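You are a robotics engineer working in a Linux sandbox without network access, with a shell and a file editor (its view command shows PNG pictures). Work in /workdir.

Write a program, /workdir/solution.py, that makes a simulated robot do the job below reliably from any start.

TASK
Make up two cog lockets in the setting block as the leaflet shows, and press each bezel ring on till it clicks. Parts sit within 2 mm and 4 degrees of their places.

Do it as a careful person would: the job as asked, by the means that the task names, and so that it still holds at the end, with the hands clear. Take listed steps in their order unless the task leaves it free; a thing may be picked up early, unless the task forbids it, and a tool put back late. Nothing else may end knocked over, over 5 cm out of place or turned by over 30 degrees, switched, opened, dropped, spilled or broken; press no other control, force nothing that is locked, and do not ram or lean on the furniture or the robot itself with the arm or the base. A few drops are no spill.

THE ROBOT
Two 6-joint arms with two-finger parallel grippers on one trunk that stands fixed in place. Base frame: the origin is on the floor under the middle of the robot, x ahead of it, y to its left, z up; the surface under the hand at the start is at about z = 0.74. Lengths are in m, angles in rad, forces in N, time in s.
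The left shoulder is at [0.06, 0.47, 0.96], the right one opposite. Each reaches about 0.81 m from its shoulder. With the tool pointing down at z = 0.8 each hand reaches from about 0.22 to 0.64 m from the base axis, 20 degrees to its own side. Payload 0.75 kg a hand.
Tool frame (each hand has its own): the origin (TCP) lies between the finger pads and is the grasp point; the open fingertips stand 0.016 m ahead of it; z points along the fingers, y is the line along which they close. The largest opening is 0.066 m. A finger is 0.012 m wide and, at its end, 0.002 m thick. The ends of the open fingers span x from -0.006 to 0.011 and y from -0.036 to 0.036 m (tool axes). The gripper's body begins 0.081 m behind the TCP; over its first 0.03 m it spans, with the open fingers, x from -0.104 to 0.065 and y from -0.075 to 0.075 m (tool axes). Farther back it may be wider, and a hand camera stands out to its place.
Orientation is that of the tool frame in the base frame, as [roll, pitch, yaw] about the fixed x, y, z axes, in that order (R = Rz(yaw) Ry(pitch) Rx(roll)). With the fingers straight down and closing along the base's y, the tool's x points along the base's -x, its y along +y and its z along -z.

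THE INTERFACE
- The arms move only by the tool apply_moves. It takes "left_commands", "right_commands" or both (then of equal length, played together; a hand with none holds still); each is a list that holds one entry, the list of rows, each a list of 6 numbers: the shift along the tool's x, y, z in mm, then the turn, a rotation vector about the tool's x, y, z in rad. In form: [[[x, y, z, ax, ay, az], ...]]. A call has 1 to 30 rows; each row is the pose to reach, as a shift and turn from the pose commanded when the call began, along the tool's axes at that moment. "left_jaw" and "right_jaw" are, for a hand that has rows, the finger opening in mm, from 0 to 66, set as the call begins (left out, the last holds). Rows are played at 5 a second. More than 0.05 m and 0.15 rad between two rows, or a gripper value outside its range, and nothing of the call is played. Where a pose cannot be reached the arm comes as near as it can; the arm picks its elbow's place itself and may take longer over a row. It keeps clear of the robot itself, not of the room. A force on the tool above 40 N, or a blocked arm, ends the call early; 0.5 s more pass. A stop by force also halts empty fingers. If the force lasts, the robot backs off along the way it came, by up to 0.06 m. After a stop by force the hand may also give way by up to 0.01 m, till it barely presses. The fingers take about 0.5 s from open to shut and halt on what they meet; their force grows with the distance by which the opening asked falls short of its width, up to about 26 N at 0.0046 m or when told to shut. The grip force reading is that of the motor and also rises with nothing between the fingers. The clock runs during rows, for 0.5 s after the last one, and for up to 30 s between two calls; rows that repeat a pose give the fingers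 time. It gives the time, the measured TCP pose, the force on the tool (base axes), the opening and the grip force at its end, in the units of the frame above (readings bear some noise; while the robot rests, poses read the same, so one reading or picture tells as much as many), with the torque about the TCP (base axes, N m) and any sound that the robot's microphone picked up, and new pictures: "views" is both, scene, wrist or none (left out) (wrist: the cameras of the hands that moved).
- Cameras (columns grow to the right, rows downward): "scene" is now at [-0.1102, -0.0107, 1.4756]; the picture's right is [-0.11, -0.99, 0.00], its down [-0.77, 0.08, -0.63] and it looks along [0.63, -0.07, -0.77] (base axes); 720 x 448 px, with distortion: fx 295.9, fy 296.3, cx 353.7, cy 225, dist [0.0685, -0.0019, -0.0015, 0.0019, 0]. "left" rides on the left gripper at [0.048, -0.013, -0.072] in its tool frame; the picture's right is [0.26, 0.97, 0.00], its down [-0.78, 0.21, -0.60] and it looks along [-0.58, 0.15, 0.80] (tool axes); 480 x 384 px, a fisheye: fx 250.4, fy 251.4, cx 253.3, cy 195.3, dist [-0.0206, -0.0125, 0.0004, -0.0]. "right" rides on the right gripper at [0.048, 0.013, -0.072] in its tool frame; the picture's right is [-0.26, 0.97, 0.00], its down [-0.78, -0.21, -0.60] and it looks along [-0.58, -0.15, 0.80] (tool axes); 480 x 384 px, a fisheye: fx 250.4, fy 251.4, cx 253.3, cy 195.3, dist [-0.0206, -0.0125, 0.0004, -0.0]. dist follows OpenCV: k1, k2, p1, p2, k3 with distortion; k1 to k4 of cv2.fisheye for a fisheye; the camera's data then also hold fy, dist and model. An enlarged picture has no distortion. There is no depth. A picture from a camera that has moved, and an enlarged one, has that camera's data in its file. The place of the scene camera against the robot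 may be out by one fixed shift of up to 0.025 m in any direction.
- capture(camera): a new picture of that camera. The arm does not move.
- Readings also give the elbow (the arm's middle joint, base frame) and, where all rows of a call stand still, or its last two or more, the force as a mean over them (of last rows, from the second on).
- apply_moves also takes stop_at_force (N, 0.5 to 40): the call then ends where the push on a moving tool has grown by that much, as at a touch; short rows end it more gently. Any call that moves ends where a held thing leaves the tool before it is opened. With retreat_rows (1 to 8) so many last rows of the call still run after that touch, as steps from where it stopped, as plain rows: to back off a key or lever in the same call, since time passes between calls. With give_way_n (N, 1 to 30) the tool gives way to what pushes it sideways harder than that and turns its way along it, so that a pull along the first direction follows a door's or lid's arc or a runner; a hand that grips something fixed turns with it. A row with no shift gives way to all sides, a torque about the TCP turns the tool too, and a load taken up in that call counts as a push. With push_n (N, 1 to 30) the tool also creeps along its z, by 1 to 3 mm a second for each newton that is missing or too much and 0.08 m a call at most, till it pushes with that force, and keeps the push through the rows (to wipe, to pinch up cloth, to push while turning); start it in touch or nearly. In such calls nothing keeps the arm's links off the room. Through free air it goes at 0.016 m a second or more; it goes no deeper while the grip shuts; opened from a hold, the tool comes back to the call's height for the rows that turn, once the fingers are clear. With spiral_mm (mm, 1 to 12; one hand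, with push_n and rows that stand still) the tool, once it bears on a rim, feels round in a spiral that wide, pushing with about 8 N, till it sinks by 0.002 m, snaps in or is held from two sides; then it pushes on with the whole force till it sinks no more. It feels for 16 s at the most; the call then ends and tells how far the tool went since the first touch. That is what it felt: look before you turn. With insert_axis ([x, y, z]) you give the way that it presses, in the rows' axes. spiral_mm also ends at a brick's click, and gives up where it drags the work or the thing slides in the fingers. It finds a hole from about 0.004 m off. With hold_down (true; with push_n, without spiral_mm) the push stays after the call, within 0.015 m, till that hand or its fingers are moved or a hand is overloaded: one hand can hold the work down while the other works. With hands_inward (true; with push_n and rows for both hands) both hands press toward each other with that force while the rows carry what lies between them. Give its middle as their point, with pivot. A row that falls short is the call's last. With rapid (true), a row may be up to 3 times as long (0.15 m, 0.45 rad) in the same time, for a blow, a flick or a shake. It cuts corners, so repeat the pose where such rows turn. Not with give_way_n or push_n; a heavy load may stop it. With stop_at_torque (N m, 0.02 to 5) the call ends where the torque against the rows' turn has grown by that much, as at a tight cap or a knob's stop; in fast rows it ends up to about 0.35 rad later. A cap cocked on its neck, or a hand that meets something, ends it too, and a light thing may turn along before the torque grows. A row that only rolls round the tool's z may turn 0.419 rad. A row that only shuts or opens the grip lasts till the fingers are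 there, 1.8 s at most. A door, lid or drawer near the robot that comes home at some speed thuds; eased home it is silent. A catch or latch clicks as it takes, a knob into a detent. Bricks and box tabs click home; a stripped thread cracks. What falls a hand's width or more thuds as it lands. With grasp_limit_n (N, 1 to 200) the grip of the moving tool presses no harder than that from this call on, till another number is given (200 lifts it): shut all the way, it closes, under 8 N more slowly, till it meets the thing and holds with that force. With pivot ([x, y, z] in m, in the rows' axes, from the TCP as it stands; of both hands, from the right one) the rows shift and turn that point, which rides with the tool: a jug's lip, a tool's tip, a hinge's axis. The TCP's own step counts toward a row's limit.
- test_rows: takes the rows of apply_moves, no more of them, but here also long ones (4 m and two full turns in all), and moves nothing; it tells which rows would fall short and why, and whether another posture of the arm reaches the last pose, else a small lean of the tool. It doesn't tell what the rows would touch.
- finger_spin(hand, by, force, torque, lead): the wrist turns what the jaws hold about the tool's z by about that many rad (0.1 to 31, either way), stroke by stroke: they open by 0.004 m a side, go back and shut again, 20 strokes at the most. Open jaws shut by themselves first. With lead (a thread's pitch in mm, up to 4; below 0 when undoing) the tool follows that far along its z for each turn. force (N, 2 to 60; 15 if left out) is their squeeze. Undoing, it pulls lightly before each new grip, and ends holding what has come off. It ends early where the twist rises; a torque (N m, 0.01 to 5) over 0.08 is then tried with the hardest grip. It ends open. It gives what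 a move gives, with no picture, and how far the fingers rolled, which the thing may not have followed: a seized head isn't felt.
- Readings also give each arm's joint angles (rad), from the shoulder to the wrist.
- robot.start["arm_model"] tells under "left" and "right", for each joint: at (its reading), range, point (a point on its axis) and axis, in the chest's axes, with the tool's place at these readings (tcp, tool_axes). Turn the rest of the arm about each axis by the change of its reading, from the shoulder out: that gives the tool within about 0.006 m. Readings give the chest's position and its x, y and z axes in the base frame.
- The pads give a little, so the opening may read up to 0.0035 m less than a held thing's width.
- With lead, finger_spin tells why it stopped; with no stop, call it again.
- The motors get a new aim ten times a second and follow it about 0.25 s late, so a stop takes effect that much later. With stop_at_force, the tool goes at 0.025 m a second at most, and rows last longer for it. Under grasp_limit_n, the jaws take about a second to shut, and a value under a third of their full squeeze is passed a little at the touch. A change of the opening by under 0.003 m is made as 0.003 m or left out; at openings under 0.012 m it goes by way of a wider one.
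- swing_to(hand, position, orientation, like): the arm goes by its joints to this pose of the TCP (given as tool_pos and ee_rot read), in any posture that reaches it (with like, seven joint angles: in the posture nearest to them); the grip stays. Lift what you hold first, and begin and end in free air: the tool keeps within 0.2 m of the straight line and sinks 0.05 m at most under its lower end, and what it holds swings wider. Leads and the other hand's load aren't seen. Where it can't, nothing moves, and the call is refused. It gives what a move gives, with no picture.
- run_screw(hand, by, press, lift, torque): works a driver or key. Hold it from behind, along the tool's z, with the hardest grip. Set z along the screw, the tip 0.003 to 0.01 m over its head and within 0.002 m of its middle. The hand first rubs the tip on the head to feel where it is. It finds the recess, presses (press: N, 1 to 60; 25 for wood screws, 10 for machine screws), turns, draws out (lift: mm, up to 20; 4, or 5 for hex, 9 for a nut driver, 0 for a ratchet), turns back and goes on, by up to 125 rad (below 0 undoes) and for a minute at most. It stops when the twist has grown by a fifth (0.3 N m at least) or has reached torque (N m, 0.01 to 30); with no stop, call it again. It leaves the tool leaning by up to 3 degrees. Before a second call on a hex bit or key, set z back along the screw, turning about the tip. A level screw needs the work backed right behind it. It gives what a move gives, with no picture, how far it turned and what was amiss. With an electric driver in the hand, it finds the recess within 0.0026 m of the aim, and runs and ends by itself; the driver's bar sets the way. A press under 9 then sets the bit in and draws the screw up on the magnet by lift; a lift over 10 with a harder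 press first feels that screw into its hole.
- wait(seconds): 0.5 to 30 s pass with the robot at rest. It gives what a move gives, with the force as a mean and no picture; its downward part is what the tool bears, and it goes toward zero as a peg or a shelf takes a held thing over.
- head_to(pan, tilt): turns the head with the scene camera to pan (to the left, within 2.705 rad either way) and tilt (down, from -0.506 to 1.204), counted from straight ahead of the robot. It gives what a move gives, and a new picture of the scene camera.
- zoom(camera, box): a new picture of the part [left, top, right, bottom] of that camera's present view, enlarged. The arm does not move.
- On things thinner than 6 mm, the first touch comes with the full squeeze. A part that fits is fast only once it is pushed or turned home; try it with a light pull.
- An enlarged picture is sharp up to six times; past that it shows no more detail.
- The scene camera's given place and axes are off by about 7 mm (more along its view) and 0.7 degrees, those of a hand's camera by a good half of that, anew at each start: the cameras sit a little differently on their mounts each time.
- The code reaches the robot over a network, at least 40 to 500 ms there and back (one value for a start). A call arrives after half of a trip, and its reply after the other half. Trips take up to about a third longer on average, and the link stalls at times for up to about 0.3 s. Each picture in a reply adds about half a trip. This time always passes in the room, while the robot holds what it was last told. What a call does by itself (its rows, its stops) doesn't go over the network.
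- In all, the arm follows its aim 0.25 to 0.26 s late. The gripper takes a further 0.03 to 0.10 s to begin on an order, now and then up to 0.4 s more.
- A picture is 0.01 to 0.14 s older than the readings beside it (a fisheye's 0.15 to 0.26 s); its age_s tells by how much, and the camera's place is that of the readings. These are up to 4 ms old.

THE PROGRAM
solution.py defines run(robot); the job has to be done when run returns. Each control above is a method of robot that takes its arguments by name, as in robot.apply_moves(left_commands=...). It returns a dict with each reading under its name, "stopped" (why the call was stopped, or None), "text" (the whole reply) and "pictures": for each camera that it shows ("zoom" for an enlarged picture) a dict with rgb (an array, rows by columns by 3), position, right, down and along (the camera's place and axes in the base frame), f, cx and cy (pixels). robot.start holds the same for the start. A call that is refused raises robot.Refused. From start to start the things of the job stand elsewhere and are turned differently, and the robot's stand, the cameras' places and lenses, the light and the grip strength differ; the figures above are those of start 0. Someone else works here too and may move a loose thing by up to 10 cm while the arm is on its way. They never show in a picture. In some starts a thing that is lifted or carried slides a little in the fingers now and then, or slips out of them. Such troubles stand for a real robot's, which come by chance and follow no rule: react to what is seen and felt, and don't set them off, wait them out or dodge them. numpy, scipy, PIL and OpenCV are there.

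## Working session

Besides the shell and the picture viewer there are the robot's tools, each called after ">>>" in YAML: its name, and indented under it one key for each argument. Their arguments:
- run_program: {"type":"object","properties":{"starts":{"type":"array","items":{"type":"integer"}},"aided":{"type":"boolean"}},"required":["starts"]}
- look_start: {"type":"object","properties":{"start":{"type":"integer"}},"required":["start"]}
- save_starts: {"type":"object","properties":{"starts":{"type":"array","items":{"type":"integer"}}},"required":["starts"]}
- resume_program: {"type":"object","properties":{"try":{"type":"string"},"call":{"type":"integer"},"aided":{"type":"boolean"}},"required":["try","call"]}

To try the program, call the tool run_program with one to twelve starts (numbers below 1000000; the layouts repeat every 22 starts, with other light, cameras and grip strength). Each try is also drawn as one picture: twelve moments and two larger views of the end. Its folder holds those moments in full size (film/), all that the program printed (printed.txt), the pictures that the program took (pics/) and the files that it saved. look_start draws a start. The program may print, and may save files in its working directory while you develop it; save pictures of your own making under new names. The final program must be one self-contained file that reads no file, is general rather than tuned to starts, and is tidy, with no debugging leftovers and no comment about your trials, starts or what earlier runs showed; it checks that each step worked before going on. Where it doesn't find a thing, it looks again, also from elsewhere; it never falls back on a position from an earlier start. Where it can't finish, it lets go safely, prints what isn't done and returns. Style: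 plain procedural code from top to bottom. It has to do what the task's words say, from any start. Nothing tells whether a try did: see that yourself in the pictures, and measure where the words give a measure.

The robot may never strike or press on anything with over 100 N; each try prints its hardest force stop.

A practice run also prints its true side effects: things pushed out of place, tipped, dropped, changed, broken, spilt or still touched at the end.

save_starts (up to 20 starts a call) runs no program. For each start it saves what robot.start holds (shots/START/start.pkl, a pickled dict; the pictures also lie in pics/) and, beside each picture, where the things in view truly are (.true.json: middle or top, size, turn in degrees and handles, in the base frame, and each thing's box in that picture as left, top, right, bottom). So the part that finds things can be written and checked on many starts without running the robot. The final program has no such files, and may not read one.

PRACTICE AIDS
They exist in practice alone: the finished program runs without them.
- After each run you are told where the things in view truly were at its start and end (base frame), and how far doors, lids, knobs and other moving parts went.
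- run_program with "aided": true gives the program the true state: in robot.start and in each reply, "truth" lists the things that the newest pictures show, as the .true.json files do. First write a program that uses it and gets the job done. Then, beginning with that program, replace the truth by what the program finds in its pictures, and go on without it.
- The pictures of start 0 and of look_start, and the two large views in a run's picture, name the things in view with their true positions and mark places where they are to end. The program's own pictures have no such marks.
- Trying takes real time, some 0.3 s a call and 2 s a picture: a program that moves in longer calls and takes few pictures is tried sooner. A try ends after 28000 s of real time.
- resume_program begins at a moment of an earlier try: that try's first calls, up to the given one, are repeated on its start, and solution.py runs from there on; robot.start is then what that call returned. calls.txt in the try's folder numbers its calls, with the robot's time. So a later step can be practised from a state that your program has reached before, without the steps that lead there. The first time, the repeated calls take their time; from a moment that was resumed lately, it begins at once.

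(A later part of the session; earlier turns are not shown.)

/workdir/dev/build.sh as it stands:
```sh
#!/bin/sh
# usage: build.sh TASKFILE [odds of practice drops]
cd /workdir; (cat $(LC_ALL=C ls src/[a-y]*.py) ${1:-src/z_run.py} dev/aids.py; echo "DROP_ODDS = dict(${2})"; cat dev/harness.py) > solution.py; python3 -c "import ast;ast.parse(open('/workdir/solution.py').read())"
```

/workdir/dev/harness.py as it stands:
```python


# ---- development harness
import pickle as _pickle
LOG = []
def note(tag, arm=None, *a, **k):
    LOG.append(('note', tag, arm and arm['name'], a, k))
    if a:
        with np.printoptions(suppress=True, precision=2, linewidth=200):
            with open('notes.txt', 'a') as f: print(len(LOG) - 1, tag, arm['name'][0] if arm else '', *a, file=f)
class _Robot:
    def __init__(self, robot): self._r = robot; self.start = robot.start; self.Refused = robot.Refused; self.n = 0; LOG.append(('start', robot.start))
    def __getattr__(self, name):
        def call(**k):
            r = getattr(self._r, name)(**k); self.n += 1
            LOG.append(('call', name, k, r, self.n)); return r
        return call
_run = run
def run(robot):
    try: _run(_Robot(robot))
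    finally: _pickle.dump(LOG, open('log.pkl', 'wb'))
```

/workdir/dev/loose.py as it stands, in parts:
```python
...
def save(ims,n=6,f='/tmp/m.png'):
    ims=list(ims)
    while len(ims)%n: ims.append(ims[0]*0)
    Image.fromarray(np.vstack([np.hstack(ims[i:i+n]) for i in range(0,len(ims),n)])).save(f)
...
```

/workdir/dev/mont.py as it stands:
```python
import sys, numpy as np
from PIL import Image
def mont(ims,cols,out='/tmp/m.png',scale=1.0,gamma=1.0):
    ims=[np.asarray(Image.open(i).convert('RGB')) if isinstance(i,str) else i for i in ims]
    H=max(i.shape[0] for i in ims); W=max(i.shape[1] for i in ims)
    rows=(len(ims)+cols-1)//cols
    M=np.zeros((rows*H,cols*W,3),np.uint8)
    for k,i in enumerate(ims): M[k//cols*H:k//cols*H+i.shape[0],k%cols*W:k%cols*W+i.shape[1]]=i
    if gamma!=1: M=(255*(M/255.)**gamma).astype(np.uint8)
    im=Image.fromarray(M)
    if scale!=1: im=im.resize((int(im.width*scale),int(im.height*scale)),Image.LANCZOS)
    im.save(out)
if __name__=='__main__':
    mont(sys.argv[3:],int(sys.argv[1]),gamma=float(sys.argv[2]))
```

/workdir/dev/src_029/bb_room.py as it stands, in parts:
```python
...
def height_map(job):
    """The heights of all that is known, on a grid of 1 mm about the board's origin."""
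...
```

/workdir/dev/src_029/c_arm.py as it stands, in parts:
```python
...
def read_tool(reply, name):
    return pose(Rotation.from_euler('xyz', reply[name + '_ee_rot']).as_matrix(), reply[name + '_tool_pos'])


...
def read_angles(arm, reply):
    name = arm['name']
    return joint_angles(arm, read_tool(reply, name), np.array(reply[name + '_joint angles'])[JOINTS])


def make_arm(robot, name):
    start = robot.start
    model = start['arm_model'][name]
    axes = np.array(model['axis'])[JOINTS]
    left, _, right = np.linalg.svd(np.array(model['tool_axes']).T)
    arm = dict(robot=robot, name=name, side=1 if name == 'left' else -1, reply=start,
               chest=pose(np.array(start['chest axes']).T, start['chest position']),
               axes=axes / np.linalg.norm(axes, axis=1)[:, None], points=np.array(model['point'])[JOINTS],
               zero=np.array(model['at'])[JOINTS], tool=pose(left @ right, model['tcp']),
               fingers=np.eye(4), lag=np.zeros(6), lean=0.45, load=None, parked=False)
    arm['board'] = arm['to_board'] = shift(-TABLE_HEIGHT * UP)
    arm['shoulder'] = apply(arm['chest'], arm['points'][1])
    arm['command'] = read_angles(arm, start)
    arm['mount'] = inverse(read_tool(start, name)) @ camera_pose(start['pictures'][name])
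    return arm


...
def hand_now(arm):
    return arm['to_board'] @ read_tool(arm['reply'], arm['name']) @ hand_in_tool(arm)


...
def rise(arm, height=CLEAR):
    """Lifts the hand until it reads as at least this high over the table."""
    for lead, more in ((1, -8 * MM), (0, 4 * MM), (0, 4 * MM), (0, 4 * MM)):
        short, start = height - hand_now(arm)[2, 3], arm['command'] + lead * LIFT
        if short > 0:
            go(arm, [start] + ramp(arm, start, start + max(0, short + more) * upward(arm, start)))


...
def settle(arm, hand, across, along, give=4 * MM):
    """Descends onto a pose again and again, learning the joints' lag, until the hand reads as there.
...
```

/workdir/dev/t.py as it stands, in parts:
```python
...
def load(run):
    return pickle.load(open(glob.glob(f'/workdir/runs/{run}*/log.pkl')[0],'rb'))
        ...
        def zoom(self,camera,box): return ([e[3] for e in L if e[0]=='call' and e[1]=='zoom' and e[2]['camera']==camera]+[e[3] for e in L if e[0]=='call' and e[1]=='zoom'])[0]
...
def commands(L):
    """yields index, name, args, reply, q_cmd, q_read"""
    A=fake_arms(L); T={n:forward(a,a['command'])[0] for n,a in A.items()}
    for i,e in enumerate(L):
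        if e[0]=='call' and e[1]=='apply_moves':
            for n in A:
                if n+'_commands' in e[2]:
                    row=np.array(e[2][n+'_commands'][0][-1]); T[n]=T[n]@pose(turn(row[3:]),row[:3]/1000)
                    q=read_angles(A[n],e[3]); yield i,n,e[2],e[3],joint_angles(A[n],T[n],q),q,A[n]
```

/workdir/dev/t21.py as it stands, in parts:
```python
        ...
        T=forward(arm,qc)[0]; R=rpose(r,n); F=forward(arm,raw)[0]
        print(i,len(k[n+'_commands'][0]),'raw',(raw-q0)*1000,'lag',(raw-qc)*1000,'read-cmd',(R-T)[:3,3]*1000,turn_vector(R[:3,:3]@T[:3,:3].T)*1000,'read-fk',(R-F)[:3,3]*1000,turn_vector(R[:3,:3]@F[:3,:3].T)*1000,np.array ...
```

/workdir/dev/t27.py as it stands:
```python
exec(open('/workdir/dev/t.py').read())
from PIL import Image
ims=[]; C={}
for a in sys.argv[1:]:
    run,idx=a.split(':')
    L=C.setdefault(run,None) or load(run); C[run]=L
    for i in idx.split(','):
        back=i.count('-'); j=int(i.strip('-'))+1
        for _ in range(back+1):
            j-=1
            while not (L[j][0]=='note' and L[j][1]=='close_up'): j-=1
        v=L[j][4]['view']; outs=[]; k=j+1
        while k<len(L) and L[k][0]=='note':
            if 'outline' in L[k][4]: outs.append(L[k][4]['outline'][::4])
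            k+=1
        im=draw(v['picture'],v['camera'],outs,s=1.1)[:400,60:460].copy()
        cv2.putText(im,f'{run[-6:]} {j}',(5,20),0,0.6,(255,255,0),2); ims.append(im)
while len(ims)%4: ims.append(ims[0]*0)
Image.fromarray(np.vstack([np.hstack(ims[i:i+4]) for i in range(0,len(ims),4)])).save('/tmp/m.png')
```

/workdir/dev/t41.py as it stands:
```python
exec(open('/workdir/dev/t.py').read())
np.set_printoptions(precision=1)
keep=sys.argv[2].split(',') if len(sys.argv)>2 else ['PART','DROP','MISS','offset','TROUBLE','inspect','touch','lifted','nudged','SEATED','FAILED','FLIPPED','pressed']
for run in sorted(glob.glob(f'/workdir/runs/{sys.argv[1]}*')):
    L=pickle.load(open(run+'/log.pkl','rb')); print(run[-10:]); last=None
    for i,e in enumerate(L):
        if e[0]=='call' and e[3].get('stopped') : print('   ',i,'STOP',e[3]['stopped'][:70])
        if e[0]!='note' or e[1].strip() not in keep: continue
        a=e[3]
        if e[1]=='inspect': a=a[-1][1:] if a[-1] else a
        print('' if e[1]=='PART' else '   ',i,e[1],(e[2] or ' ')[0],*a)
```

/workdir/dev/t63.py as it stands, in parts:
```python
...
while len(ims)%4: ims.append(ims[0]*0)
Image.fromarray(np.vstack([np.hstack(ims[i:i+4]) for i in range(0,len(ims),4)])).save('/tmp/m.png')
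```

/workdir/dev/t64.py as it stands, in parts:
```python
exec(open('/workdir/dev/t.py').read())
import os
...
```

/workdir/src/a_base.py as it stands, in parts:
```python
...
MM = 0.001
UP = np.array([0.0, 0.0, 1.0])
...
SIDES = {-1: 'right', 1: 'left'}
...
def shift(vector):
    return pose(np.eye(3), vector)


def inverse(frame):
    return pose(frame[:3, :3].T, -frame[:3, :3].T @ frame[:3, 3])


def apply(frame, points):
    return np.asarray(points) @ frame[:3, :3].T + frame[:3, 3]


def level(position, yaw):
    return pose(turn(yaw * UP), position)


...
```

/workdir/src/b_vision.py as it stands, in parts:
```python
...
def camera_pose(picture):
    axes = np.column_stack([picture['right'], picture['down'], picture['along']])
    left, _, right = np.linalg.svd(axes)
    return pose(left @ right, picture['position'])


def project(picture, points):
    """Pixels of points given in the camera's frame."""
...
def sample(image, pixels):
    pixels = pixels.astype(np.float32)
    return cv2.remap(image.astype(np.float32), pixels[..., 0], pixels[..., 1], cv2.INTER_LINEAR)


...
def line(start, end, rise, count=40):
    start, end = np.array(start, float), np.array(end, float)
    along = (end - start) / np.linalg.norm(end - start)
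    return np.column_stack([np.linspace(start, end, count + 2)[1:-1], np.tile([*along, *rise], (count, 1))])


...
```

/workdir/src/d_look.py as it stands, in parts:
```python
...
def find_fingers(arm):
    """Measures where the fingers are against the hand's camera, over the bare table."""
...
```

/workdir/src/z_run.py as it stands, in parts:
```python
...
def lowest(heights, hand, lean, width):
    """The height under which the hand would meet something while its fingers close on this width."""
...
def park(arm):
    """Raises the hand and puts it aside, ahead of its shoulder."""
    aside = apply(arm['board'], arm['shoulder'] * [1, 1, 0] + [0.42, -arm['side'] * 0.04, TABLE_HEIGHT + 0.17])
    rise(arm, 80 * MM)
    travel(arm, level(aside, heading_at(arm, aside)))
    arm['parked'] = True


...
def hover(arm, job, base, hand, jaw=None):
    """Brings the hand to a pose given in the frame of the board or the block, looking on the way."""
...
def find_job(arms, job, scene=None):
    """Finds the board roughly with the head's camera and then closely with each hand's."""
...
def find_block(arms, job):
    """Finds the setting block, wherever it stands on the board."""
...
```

```bash
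cd /workdir; python3 dev/t41.py 031_start75 DROP,TROUBLE,nudged,FAILED,lifted,grip,BLOCKED | cut -c1-150 | grep -A3 DROP | grep -v "dropped for"; python3 dev/t41.py 031_start76 DROP,TROUBLE,nudged,FAILED,lifted,grip,BLOCKED | cut -c1-150 | grep -A3 DROP | grep -v "dropped for"
```

```text
    62 DROP r case -1 way 0.87 [ -2.1 -62.4  68.8]
    113 nudged r [-0.7 -0.6  8.5] 39.6 95
    176 grip r [-12.3 -69.3  32.2] 8.7 ('case', [-10.6, -23.9, 3.3], -68, 0)
--
    369 DROP r case 1 hover 0.56 [-3.3 47.5 40.6]
    431 grip r [ -16.3 -225.2   13.8] 8.0 ('disc', [-15.0, -183.0, -10.5], 0, 0)
    440 lifted r [ 0.5 -0.1  7. ] 0.3 1.0 39.2 ('disc', [-15.0, -185.0, -9.5], 0, 0)
    454 DROP r disc -1 hover 0.43 [  2.2 -41.2  47.5]
    520 grip l [-16.2 225.2  13.7] 8.0 ('disc', [-15.0, 177.0, -10.5], 0, 0)
    533 lifted l [2.4 0.  7.8] -0.4 1.0 39.2 ('disc', [-14.0, 179.0, -9.5], 0, 0)
    549 DROP l disc 1 hover 0.34 [-1.7 52.4 44.8]
    611 grip r [ 95.9 -66.3  14.3] 8.5 ('cog', [97.0, -23.0, -10.0], 0, 0)
    626 lifted r [1.2 0.1 6.5] 0.3 0.89 37.6 ('cog', [97.0, -22.0, -10.0], 0, 0)
    630 DROP r cog -1 way 0.47 [ 57.2 -52.6  62.5]
    719 grip r [ 56.7 -53.8  14.2] 8.5 ('cog', [58.0, -12.0, -11.0], -6, 36)
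    728 lifted r [-0.3 -0.   6. ] -9.2 0.93 37.6 ('cog', [58.0, -13.0, -11.0], -6, 36)
--
    810 DROP r cog 1 way 0.33 [73.  65.7 63.5]
    902 grip r [69.8 65.6 10.2] 7.6 ('cog', [71.0, 18.0, -15.0], -2, 20)
    925 BLOCKED r [1.3 0.2 1.4]
--
    1024 DROP r lens -1 hover 0.95 [ -0.4 -40.7  45.4]
    1083 nudged r [ 0.3 -0.9 12.7] 39.2 -85
    1149 grip l [ 79.  145.2  15.3] 9.0 ('lens', [80.0, 97.0, -9.5], 0, 0)
--
    1170 DROP l lens 1 way 0.97 [ 1.3 53.7 69.6]
    1223 nudged r [-0.7  0.5 12.7] 39.2 -87
    1283 grip r [  78.5 -227.9   18.2] 8.5 ('bezel', [80.0, -185.0, -9.7], 0, 0)
--
    1306 DROP r bezel -1 hover 0.31 [ -1.9 -42.9  46.5]
    1397 grip r [ -3.5 -40.5  38.3] 8.5 ('bezel', [-2.0, 2.0, 10.3], 19, 4)
    1408 lifted r [ 0.7 -0.   3.1] 0.3 0.92 50.4 ('bezel', [-2.0, 1.0, 10.3], 19, 4)
--
    1550 DROP l bezel 1 hover 0.58 [ 1.5 46.7 48.1]
    1650 grip l [ 2.7 44.9 39.6] 6.2 ('bezel', [4.0, -3.0, 10.3], -16, 8)
    1671 lifted l [ 1.2 -0.   2.3] -0.0 0.91 50.4 ('bezel', [4.0, -1.0, 10.3], -15, 7)
    56 DROP r case -1 way 0.29 [  -1.3 -115.9   70.9]
    145 grip r [   3.2 -115.1   16.6] -0.8 ('case', [4.6, -71.1, -16.7], 1, 13)
    154 BLOCKED r [3.2 0.7 5.4]
--
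    418 DROP r case 1 way 0 [-13.9 152.2  63.4]
    516 grip r [  5.6 169.4  11. ] 9.4 ('case', [4.7, 123.5, -16.7], -4, 14)
    529 lifted r [ 1.2 -0.2  3.9] -7.0 0.89 50.2 ('case', [5.7, 123.5, -16.7], -4, 14)
--
    632 DROP r disc -1 hover 0.69 [ -8.1 -44.4  47.5]
    693 nudged r [-1.6 -0.8 12.6] 36.7 -127
    729 grip l [-16.2 225.3  13.5] 8.0 ('disc', [-17.9, 178.7, -10.5], 1, 0)
--
    855 DROP r cog -1 way 0.94 [  3.2 -49.   61.6]
    910 nudged r [-0.7  2.4 13.4] 38.8 76
    946 grip r [95.9 64.7 14.6] 8.5 ('cog', [96.9, 20.7, -10.0], 1, 0)
--
    981 DROP r cog 1 way 0.7 [32.8 52.8 60.5]
    1070 grip r [66.5 49.9 10.2] 1.6 ('cog', [68.1, 5.2, -22.0], 32, 0)
    1077 BLOCKED r [2.9 2.4 6.2]
--
    1812 DROP r lens -1 way 0.16 [  76.6 -122.5   62.4]
    1922 grip r [  81.4 -120.6   10.2] 9.0 ('lens', [84.0, -74.0, -15.5], -9, 20)
    1933 lifted r [-0.  -0.1  6.8] -0.3 0.75 39.2 ('lens', [81.0, -74.0, -14.5], -9, 21)
--
    2048 DROP r bezel -1 hover 0 [ -3.  -44.   46.5]
```

```bash
cd /workdir; cat > dev/t65.py <<'E'
exec(open('/workdir/dev/t.py').read())
L=load(sys.argv[1]); lo,hi=map(int,sys.argv[2:4])
for i,n,k,r,qc,q,A in commands(L):
    if lo<=i<=hi: print(i,n,len(k[n+'_commands'][0]),k.get(n+'_jaw'),'cmd',qc,'read-cmd',(q-qc)*1000,np.array(r[n+'_joint angles'])[[2,6]],r['text'][:r['text'].find('time_s')][:200].replace('\n',' '))
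print(L[0][1]['arm_model']['right']['range'])
E
python3 dev/t65.py 031_start74 185 392 | cut -c1-260 | awk 'NR<14 || NR>70'; awk '$1>=189 && $1<=230' runs/031_start74/notes.txt | cut -c1-150
```

```text
191 right 22 61.2 cmd [ 0.85  0.81  1.12 -0.33  1.28 -1.42] read-cmd [ -5.92   7.1   20.15 -17.26  -0.75  -0.25] [ 0.   -1.42] 
194 right 11 None cmd [ 0.85  0.81  1.18 -0.34  1.22 -1.38] read-cmd [ -2.78  12.08   1.5  -16.88   1.27   0.19] [ 0.   -1.38] 
196 right 11 None cmd [ 0.85  0.8   1.17 -0.35  1.22 -1.36] read-cmd [ -2.35   6.95   8.1  -18.55   0.71   2.13] [ 0.   -1.36] 
211 right 11 None cmd [ 0.85  0.81  1.17 -0.35  1.22 -1.36] read-cmd [ -4.45  12.66  -0.9  -16.2    2.05   1.32] [ 0.   -1.36] 
213 right 10 None cmd [ 0.85  0.84  1.19 -0.36  1.18 -1.34] read-cmd [ -4.1    8.57   5.06 -18.88   3.39  -2.82] [ 0.   -1.34] 
215 right 11 None cmd [ 0.85  0.84  1.19 -0.36  1.18 -1.34] read-cmd [ -4.37  10.42   3.31 -18.8   -0.29   5.75] [ 0.   -1.33] 
217 right 6 0.0 cmd [ 0.85  0.83  1.18 -0.36  1.18 -1.34] read-cmd [ -3.62  20.     7.88 -21.42  -2.26   7.07] [ 0.   -1.33] 
222 right 3 None cmd [ 0.85  0.78  1.15 -0.35  1.2  -1.35] read-cmd [ -4.11  37.23  16.72 -21.51  -0.69   9.32] [ 0.   -1.34] 
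223 right 24 None cmd [ 0.71  0.63  1.43  0.04  0.74 -3.2 ] read-cmd [ 13.92  42.32  -6.16 -63.55  19.66 132.6 ] [ 0.   -3.06] 
226 right 11 None cmd [ 0.72  0.71  1.4   0.05  0.7  -3.22] read-cmd [ 14.75  13.28  -9.07 -85.84  20.24 155.16] [ 0.   -3.06] 
234 right 10 None cmd [ 0.72  0.72  1.41  0.04  0.67 -3.24] read-cmd [  17.02   15.19   -8.09 -106.02   22.75  178.02] [ 0.   -3.05] 
236 right 11 None cmd [ 0.72  0.71  1.42  0.05  0.67 -3.26] read-cmd [  17.27   17.16   -8.56 -107.04   21.74  201.58] [ 0.   -3.06] 
238 right 11 None cmd [ 0.72  0.71  1.42  0.05  0.67 -3.28] read-cmd [  23.79    4.41   -5.92 -119.64   16.4   217.62] [ 0.   -3.06] 
189 find_part  case 0.88 0.96 [-22.53 -74.25  33.76] 8
190 choose r -0.12 0.35 [-0.77  0.53] -1.2872747745955593
193 look r [0.84 0.89] [ 1.93  5.62 -3.46] [-0.29  0.46  0.65] block [-0.18  0.38] 0.1
195    settle r [-3.3   1.11 -3.41] [  0.    -9.29  -0.53  41.4   -2.83 -25.59]
197    settle r [-0.99 -0.82  0.67] [  0.   -12.49  -1.88  26.09  -2.02  -7.7 ]
199 look r [0.73 0.85] [ 0.41 -0.07  0.4 ] [-0.08  0.21 -0.06] block [0.23 0.55] -0.1
202   locate  0.82 [-22.37 -73.36  33.88] -0.3 9
203   locate  0.89 [-22.39 -73.25  33.64] -106.0 9
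204   locate  0.92 [-22.41 -73.25  33.62] -106.0 8
205   locate  0.9 [-22.39 -73.25  33.66] -106.0 9
206   locate  0.89 [-22.39 -73.25  33.65] -106.0 9
207   locate  0.91 [-22.39 -73.25  33.66] -105.9 9
208   locate  0.54 [-20.29 -74.5   30.76] -111.6 10
209 find_part  case 0.82 0.89 [-22.39 -73.25  33.64] 9
210 grip r [-23.42 -73.02  32.2 ] 5.0 ('case', [-22.8, -29.8, 2.3], -106, 7)
212    settle r [ 0.85  0.18 -0.28] [  0.   -10.78  -4.22  25.66  -1.76  -7.38]
214    settle r [-0.06 -1.25  0.6 ] [  0.   -11.87  -2.72  26.55  -2.24  -8.37]
216    settle r [ 0.62 -0.04 -0.2 ] [  0.   -11.16  -3.72  27.79  -3.1   -7.48]
220   locate  0.75 [-21.46 -73.35  33.18] -103.0 8
221 lifted r [1.12 0.7  1.37] -102.7 0.75 50.4 ('case', [-22.0, -30.7, 2.3], -103, 6)
225 look r [1.   0.92] [-0.95 -6.62  2.63] [ 0.31 -0.84 -0.65] block [-0.21  0.27] 0.1
227    settle r [0.25 0.36 1.93] [  0.   -11.38  -3.77  28.83  -2.4  -10.1 ]
229 look r [0.94 0.9 ] [ 0.15 -0.78 -0.24] [0.03 0.28 0.06] block [ 0.11 -0.08] 0.0
```

```bash
cd /workdir; python3 dev/t65.py 031_start74 236 392 | cut -c1-330 | awk 'NR<3 || NR>44' ; python3 - <<'E'
import pickle,numpy as np
L=pickle.load(open('/workdir/runs/031_start74/log.pkl','rb'))
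print(L[223][3]['text'][:900]); print(L[0][1]['arm_model']['left']['range'])
E
```

```text
236 right 11 None cmd [ 0.72  0.71  1.42  0.05  0.67 -3.26] read-cmd [  17.27   17.16   -8.56 -107.04   21.74  201.58] [ 0.   -3.06] 
238 right 11 None cmd [ 0.72  0.71  1.42  0.05  0.67 -3.28] read-cmd [  23.79    4.41   -5.92 -119.64   16.4   217.62] [ 0.   -3.06] 
389 right 1 None cmd [ 0.76  0.75  1.43 -0.16  0.67 -3.14] read-cmd [  38.1   -20.67  -44.28 -126.61   71.28  228.44] [ 0.   -2.91] 
391 right 1 66.0 cmd [ 0.76  0.71  1.42 -0.16  0.67 -3.14] read-cmd [  33.64    1.8   -39.47 -141.59   70.9   237.48] [ 0.  -2.9] 
[[-3.05433, 3.05433], [-1.81514, 1.22173], [0.0, 0.0], [0.03491, 3.10669], [-3.05433, 3.05433], [-1.8326, 2.19911], [-3.05433, 3.05433]]
time_s: 220.9
left_tool_pos: [0.4682, 0.4266, 0.9179]
left_ee_rot: [3.133, -0.457, 0.105]
left_contact_force: [1.0, 0.1, 0.2]
left_moment: [0.02, 0.01, 0.01]
left_grip_width: 0.0451
left_gripper_force: 0.1
left_joint angles: [0.159, 0.038, 0.0, 2.096, -0.201, 0.569, -2.737]
left_elbow: [0.1299, 0.4589, 1.2581]
right_tool_pos: [0.4746, -0.1073, 0.816]
right_ee_rot: [-3.141, -0.29, 0.663]
right_contact_force: [8.1, 7.9, -4.2]
right_moment: [-0.04, 0.04, -0.07]
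right_grip_width: 0.0504
right_gripper_force: 5.2
right_joint angles: [0.724, 0.674, 0.0, 1.419, -0.026, 0.757, -3.063]
right_elbow: [0.2351, -0.315, 1.1571]
right hand out of reach, approached as far as the arm can: row 24 (row 24: joint 6 at its end (1 is at the shoulder); short by 0.003 m and 0.087 rad)
right joints allow a turn about the tool's z of: [6.109, 0.0]
chest position: [0.0001, -0.0001, 0.96]
chest axes: [[1.0, 0.0, 0.0
[[-3.05433, 3.05433], [-1.81514, 1.22173], [0.0, 0.0], [0.03491, 3.10669], [-3.05433, 3.05433], [-1.8326, 2.19911], [-3.05433, 3.05433]]
```

```bash
cd /workdir; awk '$1>=1069 && $1<=1085' runs/031_start76/notes.txt | cut -c1-150; python3 - <<'E'
import pickle,numpy as np
L=pickle.load(open('/workdir/runs/031_start76/log.pkl','rb'))
for i in range(1069,1085):
    e=L[i]
    if e[0]=='call' and e[1]=='apply_moves': print(i,e[3]['right_contact_force'],e[3]['right_moment'],e[3]['right_tool_pos'],e[3]['right_ee_rot'],e[3]['right_grip_width'])
L=pickle.load(open('/workdir/runs/031_start74/log.pkl','rb'))
print(list(L[223][3].keys()))
E
ls runs/031_start76/film
```

```text
1069 find_part  cog 0.22 1.0 [67.51 50.05  9.79] 0
1070 grip r [66.52 49.94 10.2 ] 1.6 ('cog', [68.1, 5.2, -22.0], 32, 0)
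1072    settle r [0.27 1.03 0.29] [  0.     5.04   5.75  22.19 -12.7  -17.19]
1074    settle r [1.42 0.53 6.75] [  0.     4.49   7.3   20.61 -12.73 -14.63]
1076    settle r [2.93 2.38 6.17] [  0.    13.79   7.65  24.1  -17.47 -21.49]
1077 BLOCKED r [2.93 2.38 6.17]
1082   locate  0.12 [66.87 55.9   9.92] -29.1 0
1083 lifted r [-2.75  0.   -4.71] -29.7 0.12 0.0 ('cog', [68.1, 6.2, -22.0], 32, 0)
1085 TROUBLE  the fingers missed the cog
1071 [1.0, 0.2, 3.2] [-0.09, 0.08, -0.02] [0.5463, -0.0632, 0.7826] [-3.112, -0.588, 0.056] 0.0479
1073 [-4.6, -6.2, 8.3] [0.08, 0.14, 0.0] [0.5469, -0.0635, 0.767] [-3.105, -0.595, 0.042] 0.0476
1075 [-5.2, -6.4, 11.5] [0.18, 0.22, 0.01] [0.5484, -0.0618, 0.7664] [-3.103, -0.595, 0.052] 0.0476
1078 [-2.2, -4.2, 11.3] [0.18, 0.24, 0.03] [0.5498, -0.0618, 0.7657] [-3.1, -0.598, 0.051] 0.0476
1079 [0.8, 1.0, 9.5] [0.0, 0.14, -0.08] [0.5484, -0.057, 0.7648] [-3.089, -0.602, 0.049] 0.0
1084 [2.4, 2.6, -5.0] [0.07, -0.04, -0.02] [0.5503, -0.0638, 0.7642] [-3.101, -0.595, 0.042] 0.0659
['stopped', 'text', 'time_s', 'left_tool_pos', 'left_ee_rot', 'left_contact_force', 'left_moment', 'left_grip_width', 'left_gripper_force', 'left_joint angles', 'left_elbow', 'right_tool_pos', 'right_ee_rot', 'right_contact_force', 'right_moment', 'right_grip_width', 'right_gripper_force', 'right_joint angles', 'right_elbow', 'right hand out of reach, approached as far as the arm can', "right joints allow a turn about the tool's z of", 'chest position', 'chest axes', 'head pan, tilt', 'truth', 'pictures']
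00_0s.png
01_55s.png
02_140s.png
03_214s.png
04_330s.png
05_616s.png
06_743s.png
07_969s.png
08_1181s.png
09_1421s.png
10_1861s.png
11_1942s.png
```

View /workdir/runs/031_start76/film.png

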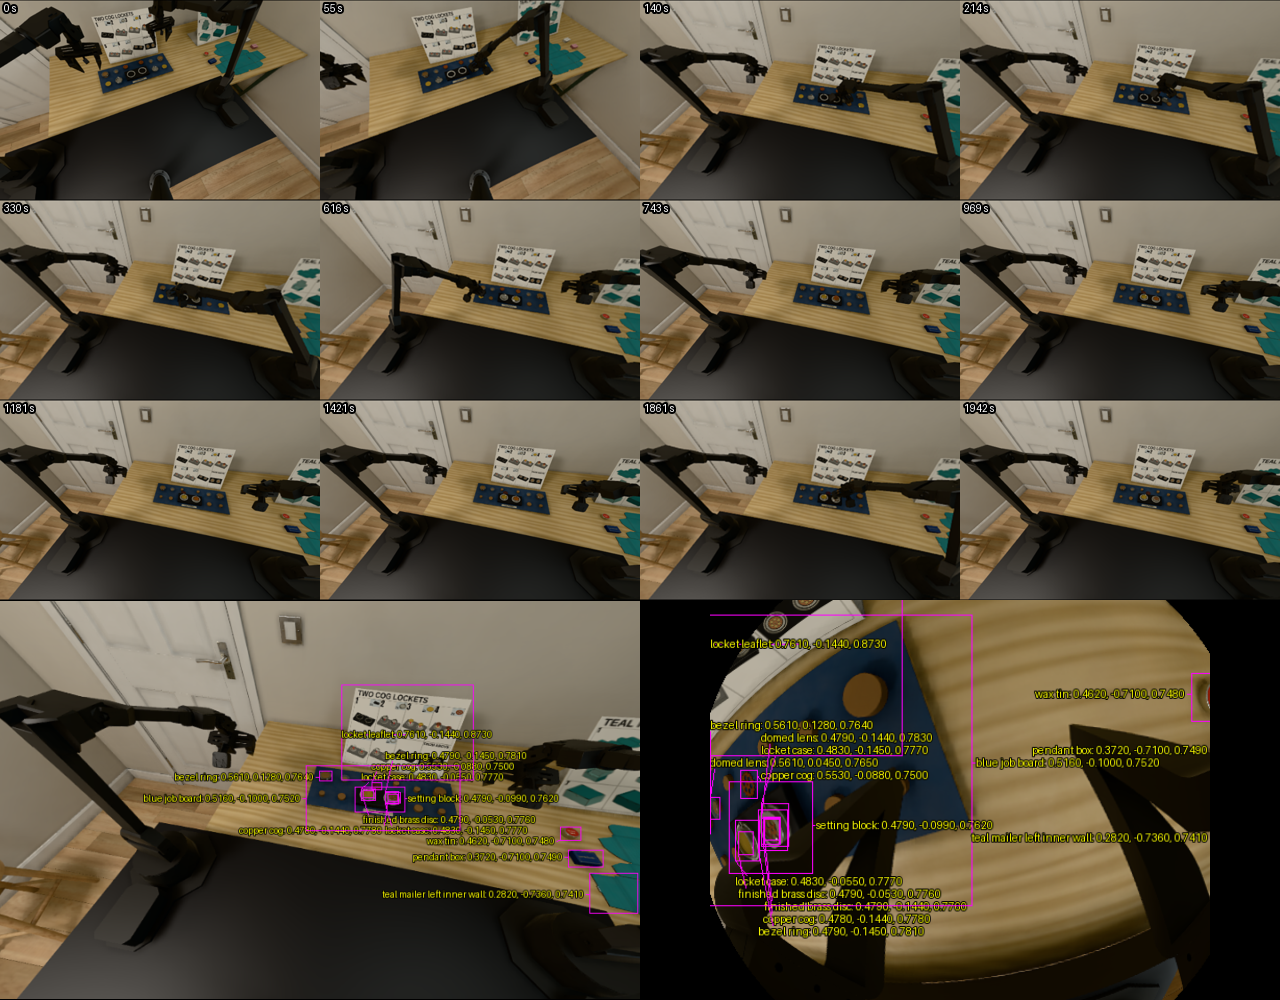

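```bash
cd /workdir; cat > dev/e5.py <<'E'
def run(robot):
    eye = np.array(robot.start['pictures']['scene']['position'])
    p = np.array([0.42, -0.12, 1.02])
    d = (eye - p) / np.linalg.norm(eye - p)
    z = np.cross(d, UP); z /= np.linalg.norm(z)
    for k, axes in enumerate(([np.cross(d, z), d, z], [np.cross(-d, z), -d, z], [d, np.cross(z, d), z], [-d, np.cross(z, -d), z])):
        R = np.column_stack(axes)
        try:
            r = robot.swing_to(hand='right', position=p.tolist(), orientation=Rotation.from_matrix(R).as_euler('xyz').tolist())
        except robot.Refused as e:
            print(k, e); continue
        r = robot.apply_moves(right_commands=[[[0] * 6] * 5], right_jaw=0 if k < 2 else 40, views='scene')
        pic = r['pictures']['scene']
        u, v = project(pic, apply(inverse(camera_pose(pic)), np.array(r['right_tool_pos']) - 0.05 * z))
        r = robot.zoom(camera='scene', box=[int(u - 60), int(v - 48), int(u + 60), int(v + 48)])
        print(k, u, v)
E
sh dev/build.sh dev/e5.py
```

```text
(no output)
```

>>> run_program:
  starts: [1]
  aided: true

```text
start 1: the program ran to its end; ended at 25 s after 12 calls; force stops 0; side effects: none; picture: runs/032_start1/film.png
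truly, at the start (base frame, m): locket case middle [0.471, 0.045, 0.765], turned -90.0 degrees; finished brass disc middle [0.467, 0.125, 0.761], turned -90.0 degrees; copper cog middle [0.579, -0.035, 0.762], turned -90.0 degrees; locket case middle [0.471, -0.245, 0.765], turned -90.0 degrees; finished brass disc middle [0.467, -0.325, 0.761], turned -90.0 degrees; copper cog middle [0.579, -0.165, 0.762], turned -90.0 degrees; domed lens middle [0.562, -0.245, 0.765], turned -90.0 degrees; bezel ring middle [0.562, 0.128, 0.764], turned -90.0 degrees; bezel ring middle [0.562, -0.328, 0.764], turned -90.0 degrees; setting block middle [0.482, -0.1, 0.762], turned -90.0 degrees; blue job board middle [0.517, -0.1, 0.752], turned -90.0 degrees
truly, at the end (base frame, m): locket case middle [0.471, 0.045, 0.765], turned -90.0 degrees; finished brass disc middle [0.467, 0.125, 0.761], turned -90.0 degrees; copper cog middle [0.579, -0.035, 0.762], turned -90.0 degrees; domed lens middle [0.562, 0.045, 0.765], turned -90.0 degrees; locket case middle [0.471, -0.245, 0.765], turned -90.0 degrees; finished brass disc middle [0.467, -0.325, 0.761], turned -90.0 degrees; copper cog middle [0.579, -0.165, 0.762], turned -90.0 degrees; domed lens middle [0.562, -0.245, 0.765], turned -90.0 degrees; bezel ring middle [0.562, 0.128, 0.764], turned -90.0 degrees; bezel ring middle [0.562, -0.328, 0.764], turned -90.0 degrees; setting block middle [0.482, -0.1, 0.762], turned -90.0 degrees; blue job board middle [0.517, -0.1, 0.752], turned -90.0 degrees; locket leaflet middle [0.796, -0.109, 0.873], turned -87.0 degrees
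0 347.57074818266665 142.4901233009784
1 347.87666398364576 143.17885323360537
2 347.93488301966147 143.57248105314673
3 347.99604973789104 143.53455974131805
```

```bash
cd /workdir; cat > dev/t66.py <<'E'
exec(open('/workdir/dev/t.py').read())
from PIL import Image
L=load('032'); ims=[]
for e in L:
    if e[0]=='call' and e[1]=='apply_moves': T=read_tool(e[3],'right'); w=e[3]['right_grip_width']
    if e[0]=='call' and e[1]=='zoom':
        pic=e[3]['pictures']['zoom']; C=camera_pose(pic); 
        # rectified view in the tool plane facing the camera
        k=len(ims); a,b=np.meshgrid(np.arange(-130,130,0.4),np.arange(-150,50,0.4))
        P=np.dstack([a,0*a,b] if k<2 else [0*a,a,b])*MM
        im=sample(pic['rgb'],project(pic,apply(inverse(C)@T,P))); im=(255*(im/255)**0.5).astype(np.uint8).copy()
        for g in range(-120,121,20): cv2.line(im,(int((g+130)/0.4),0),(int((g+130)/0.4),8),(255,0,0)); cv2.putText(im,str(g),(int((g+130)/0.4)-10,20),0,0.35,(255,0,0))
        for g in range(-140,41,20): cv2.line(im,(0,int((g+150)/0.4)),(650,int((g+150)/0.4)),(255,90,90)); cv2.putText(im,str(g),(2,int((g+150)/0.4)-3),0,0.35,(255,0,0))
        ims.append(im)
Image.fromarray(np.vstack([np.hstack(ims[:2]),np.hstack(ims[2:])])).save('/tmp/m.png')
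E
python3 dev/t66.py
```

```text
(no output)
```

View /tmp/m.png

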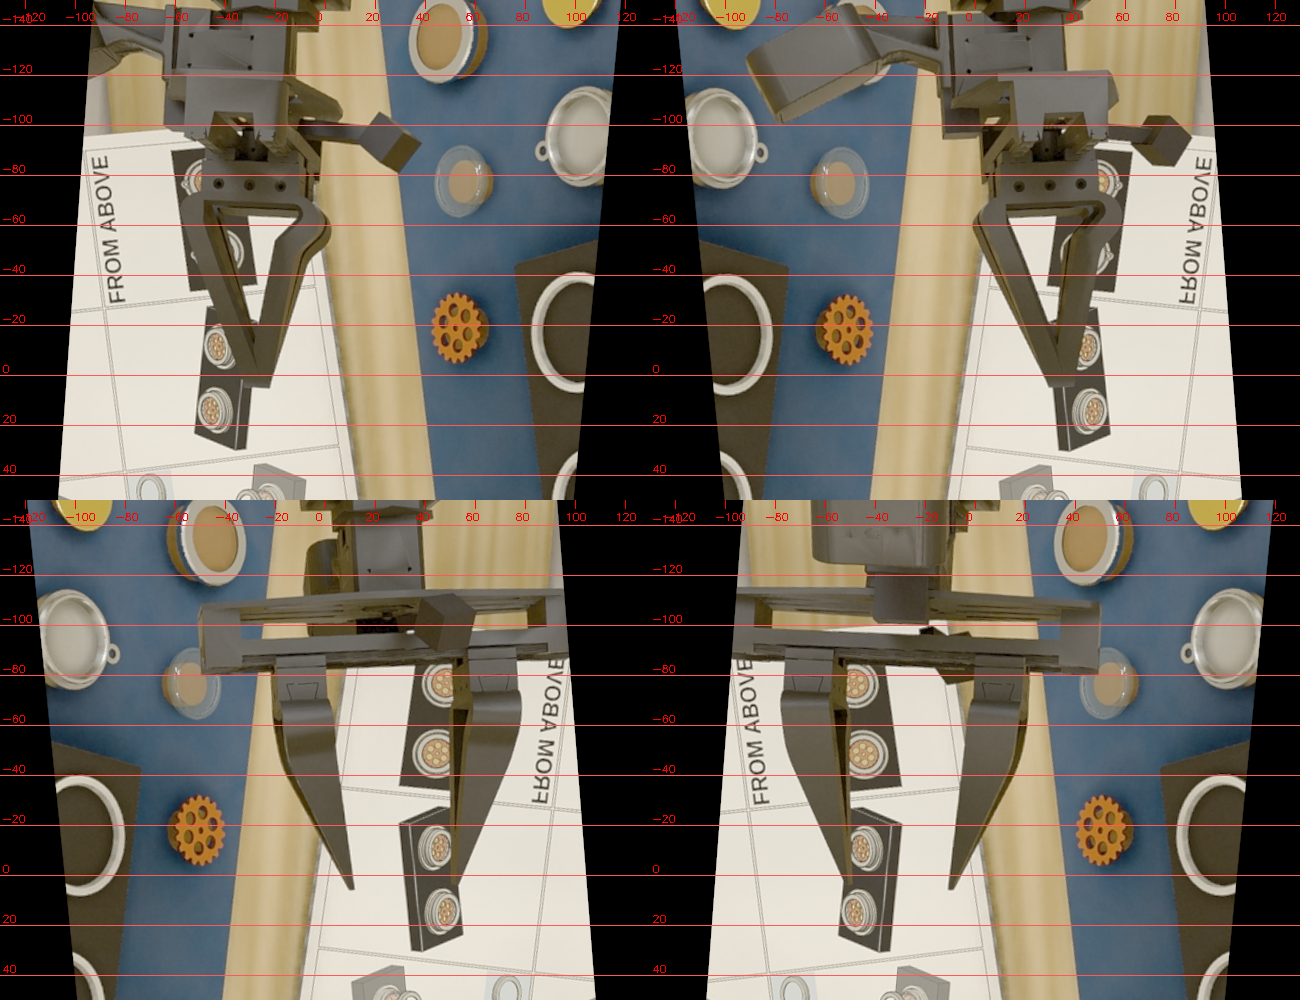

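```bash
cd /workdir; python3 dev/t27.py 031_start76:1069,1082,1188,1301,1420,1536,1653,1760; cat dev/t58.py
```

```text
exec(open('/workdir/dev/t.py').read())
L=load(sys.argv[1]); word=sys.argv[2]; lo,hi=int(sys.argv[3]),int(sys.argv[4]); side=1 if len(sys.argv)<6 else int(sys.argv[5])
for i in range(lo,hi):
    e=L[i]
    if e[0]=='call':
        r=e[3]; T=[t for t in r.get('truth') or [] if word in t['name']]
        n='left' if any(k.startswith('left') for k in e[2]) or e[2].get('camera')=='left' else 'right'
        t=max(T,key=lambda t:t['centre'][1]*side) if T else None
        print(i,e[1],n[0],np.array(r.get(n+'_tool_pos',[0]))*1000,'w %.1f'%(r.get(n+'_grip_width',0)*1000),e[2].get(n+'_jaw',''),t and (t['centre'],t['tilt']))
    elif e[1].strip() in('over','held','lifted','settle','nudged','inspect'): print(i,'   ',e[1],*e[3][:1])
```

View /tmp/m.png

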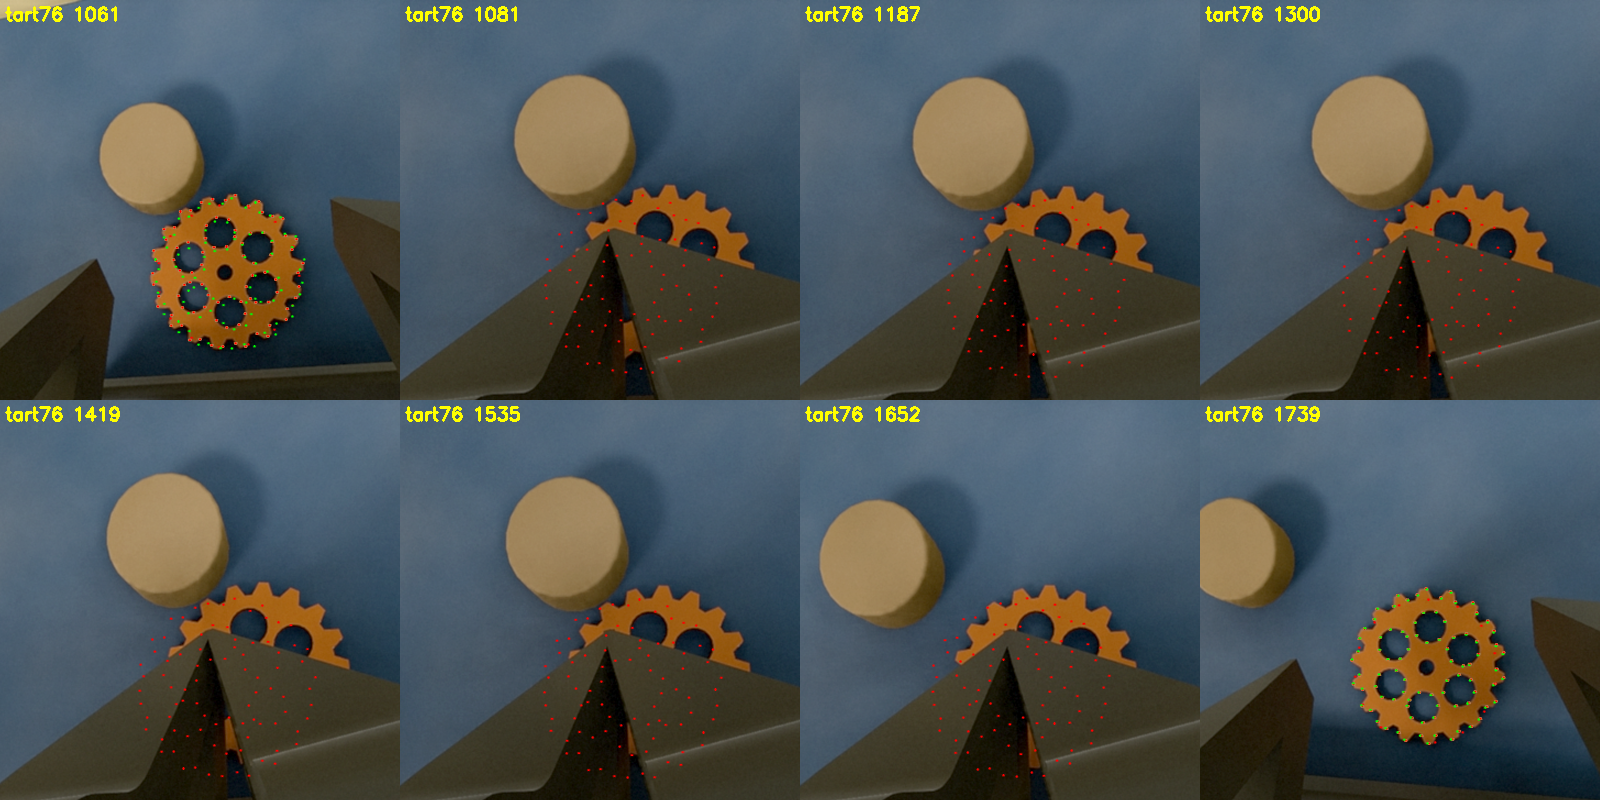

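```bash
cd /workdir; python3 - <<'E'
s=open('src/z_run.py').read()
s=s[:s.index('def run(robot):')]+'''def run(robot):
    arms = [make_arm(robot, name) for name in SIDES.values()]
    job = dict(board=np.eye(4), block=np.eye(4), taken=set(), done=set(), necks={side: np.zeros(3) for side in SIDES})
    find_job(arms, job, robot.start['pictures']['scene'])
    for arm in arms:
        find_fingers(arm)
    find_block(arms, job)
    arm = arms[0]; park(arms[1])
    for lean, x, y, heading, jaw in ((0.63, 66, 0, 0.1, 49), (0.63, 76, 0, 0.1, 49), (0.63, 90, 0, 0.1, 49), (0.63, 110, 0, 0.1, 49), (0.55, 66, 0, 0.1, 49), (0.45, 66, 0, 0.1, 49), (0.45, 58, 0, 0.1, 49), (0.45, 52, 0, 0.1, 49), (0.63, -15, -185, 0.1, 30)):
        rise(arm); arm['lean'] = lean
        hand = level(MM * np.array([x, y, 10.5]), heading)
        hover(arm, job, 'board', shift(28 * MM * UP) @ hand, jaw * MM)
        settle(arm, shift(28 * MM * UP) @ hand, 1.2 * MM, 1.2 * MM)
        settle(arm, hand, 1.2 * MM, 0.7 * MM)
        r = arm['reply']
        print(lean, x, y, np.round(hand_now(arm)[:3, 3] / MM, 1), np.round(job['block'][:2, 3] / MM, 1), r['right_contact_force'], r['right_moment'], round(lowest(height_map(job), hand_now(arm), lean, (jaw - 10) * MM) / MM, 1))
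    rise(arm)
'''
open('dev/e6.py','w').write(s)
E
sh dev/build.sh dev/e6.py
```

```text
(no output)
```

>>> run_program:
  starts: [76]
  aided: true

```text
start 76: the program ran to its end; ended at 304 s after 137 calls; force stops 0; side effects: none; picture: runs/033_start76/film.png
truly, at the start (base frame, m): locket case middle [0.471, 0.045, 0.765], turned -90.0 degrees; finished brass disc middle [0.467, 0.125, 0.761], turned -90.0 degrees; copper cog middle [0.579, -0.035, 0.762], turned -90.0 degrees; domed lens middle [0.562, 0.045, 0.765], turned -90.0 degrees; locket case middle [0.471, -0.245, 0.765], turned -90.0 degrees; finished brass disc middle [0.467, -0.325, 0.761], turned -90.0 degrees; copper cog middle [0.579, -0.165, 0.762], turned -90.0 degrees; domed lens middle [0.562, -0.245, 0.765], turned -90.0 degrees; bezel ring middle [0.562, 0.128, 0.764], turned -90.0 degrees; bezel ring middle [0.562, -0.328, 0.764], turned -90.0 degrees; setting block middle [0.482, -0.1, 0.762], turned -90.0 degrees; blue job board middle [0.517, -0.1, 0.752], turned -90.0 degrees; locket leaflet middle [0.761, -0.144, 0.873], turned -94.0 degrees
truly, at the end (base frame, m): locket case middle [0.472, 0.046, 0.765], turned -90.0 degrees; finished brass disc middle [0.467, 0.126, 0.761], turned -90.0 degrees; copper cog middle [0.579, -0.034, 0.762], turned -90.0 degrees; domed lens middle [0.562, 0.046, 0.765], turned -90.0 degrees; locket case middle [0.472, -0.248, 0.765], turned -94.0 degrees; finished brass disc middle [0.468, -0.326, 0.761], turned -91.0 degrees; copper cog middle [0.579, -0.164, 0.762], turned -90.0 degrees; domed lens middle [0.563, -0.244, 0.765], turned -90.0 degrees; bezel ring middle [0.562, 0.129, 0.764], turned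 -90.0 degrees; bezel ring middle [0.563, -0.327, 0.764], turned -90.0 degrees; setting block middle [0.482, -0.099, 0.762], turned -90.0 degrees; blue job board middle [0.517, -0.099, 0.752], turned -90.0 degrees; locket leaflet middle [0.761, -0.144, 0.873], turned -94.0 degrees; wax tin middle [0.462, -0.71, 0.748], turned -90.0 degrees; pendant box middle [0.372, -0.71, 0.749], turned -86.0 degrees
truly, parts that move: teal mailer left inner wall turns from 90 (shut) to 0 (open) degrees: -0 at the start, -0 to -0 on the way, -0 at the end; teal mailer left wall top turns from 90 (shut) to 0 (open) degrees: -0 at the start, -0 to -0 on the way, -0 at the end
0.63 66 0 [69.2  1.1 16. ] [0.1 0.3] [-1.2, -2.2, 9.5] [0.19, 0.21, -0.01] 10.9
0.63 76 0 [76.7 -1.2 11.7] [0.3 0.6] [-5.5, -6.1, 8.4] [0.1, 0.18, 0.01] 9.2
0.63 90 0 [90.7 -0.9 10.7] [ 0.6 -1.9] [-2.1, -2.0, 3.0] [-0.04, 0.06, -0.02] 9.1
0.63 110 0 [110.4  -0.4  10.2] [ 0.4 -0.1] [1.0, -0.2, 2.2] [-0.09, 0.09, -0.01] 17.8
0.55 66 0 [68.3 -0.  13.7] [-0.1  0.3] [-0.6, -2.4, 9.4] [0.16, 0.24, -0.04] 9.3
0.45 66 0 [66.5  0.3 12. ] [0.1 0.5] [-3.6, -3.9, 6.0] [0.03, 0.17, 0.04] 9.2
0.45 58 0 [61.3  2.1 16. ] [-0.1  0.3] [2.1, 1.4, 9.4] [0.22, 0.16, 0.01] 9.5
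0.45 52 0 [57.2  2.4 19.7] [-0.2  0.5] [-5.5, -6.1, 14.8] [0.35, 0.22, -0.01] 13.9
0.63 -15 -185 [ -11.4 -186.3   16.5] [1.2 1.3] [-6.8, -5.6, 20.3] [0.42, 0.21, 0.31] 26.2
```

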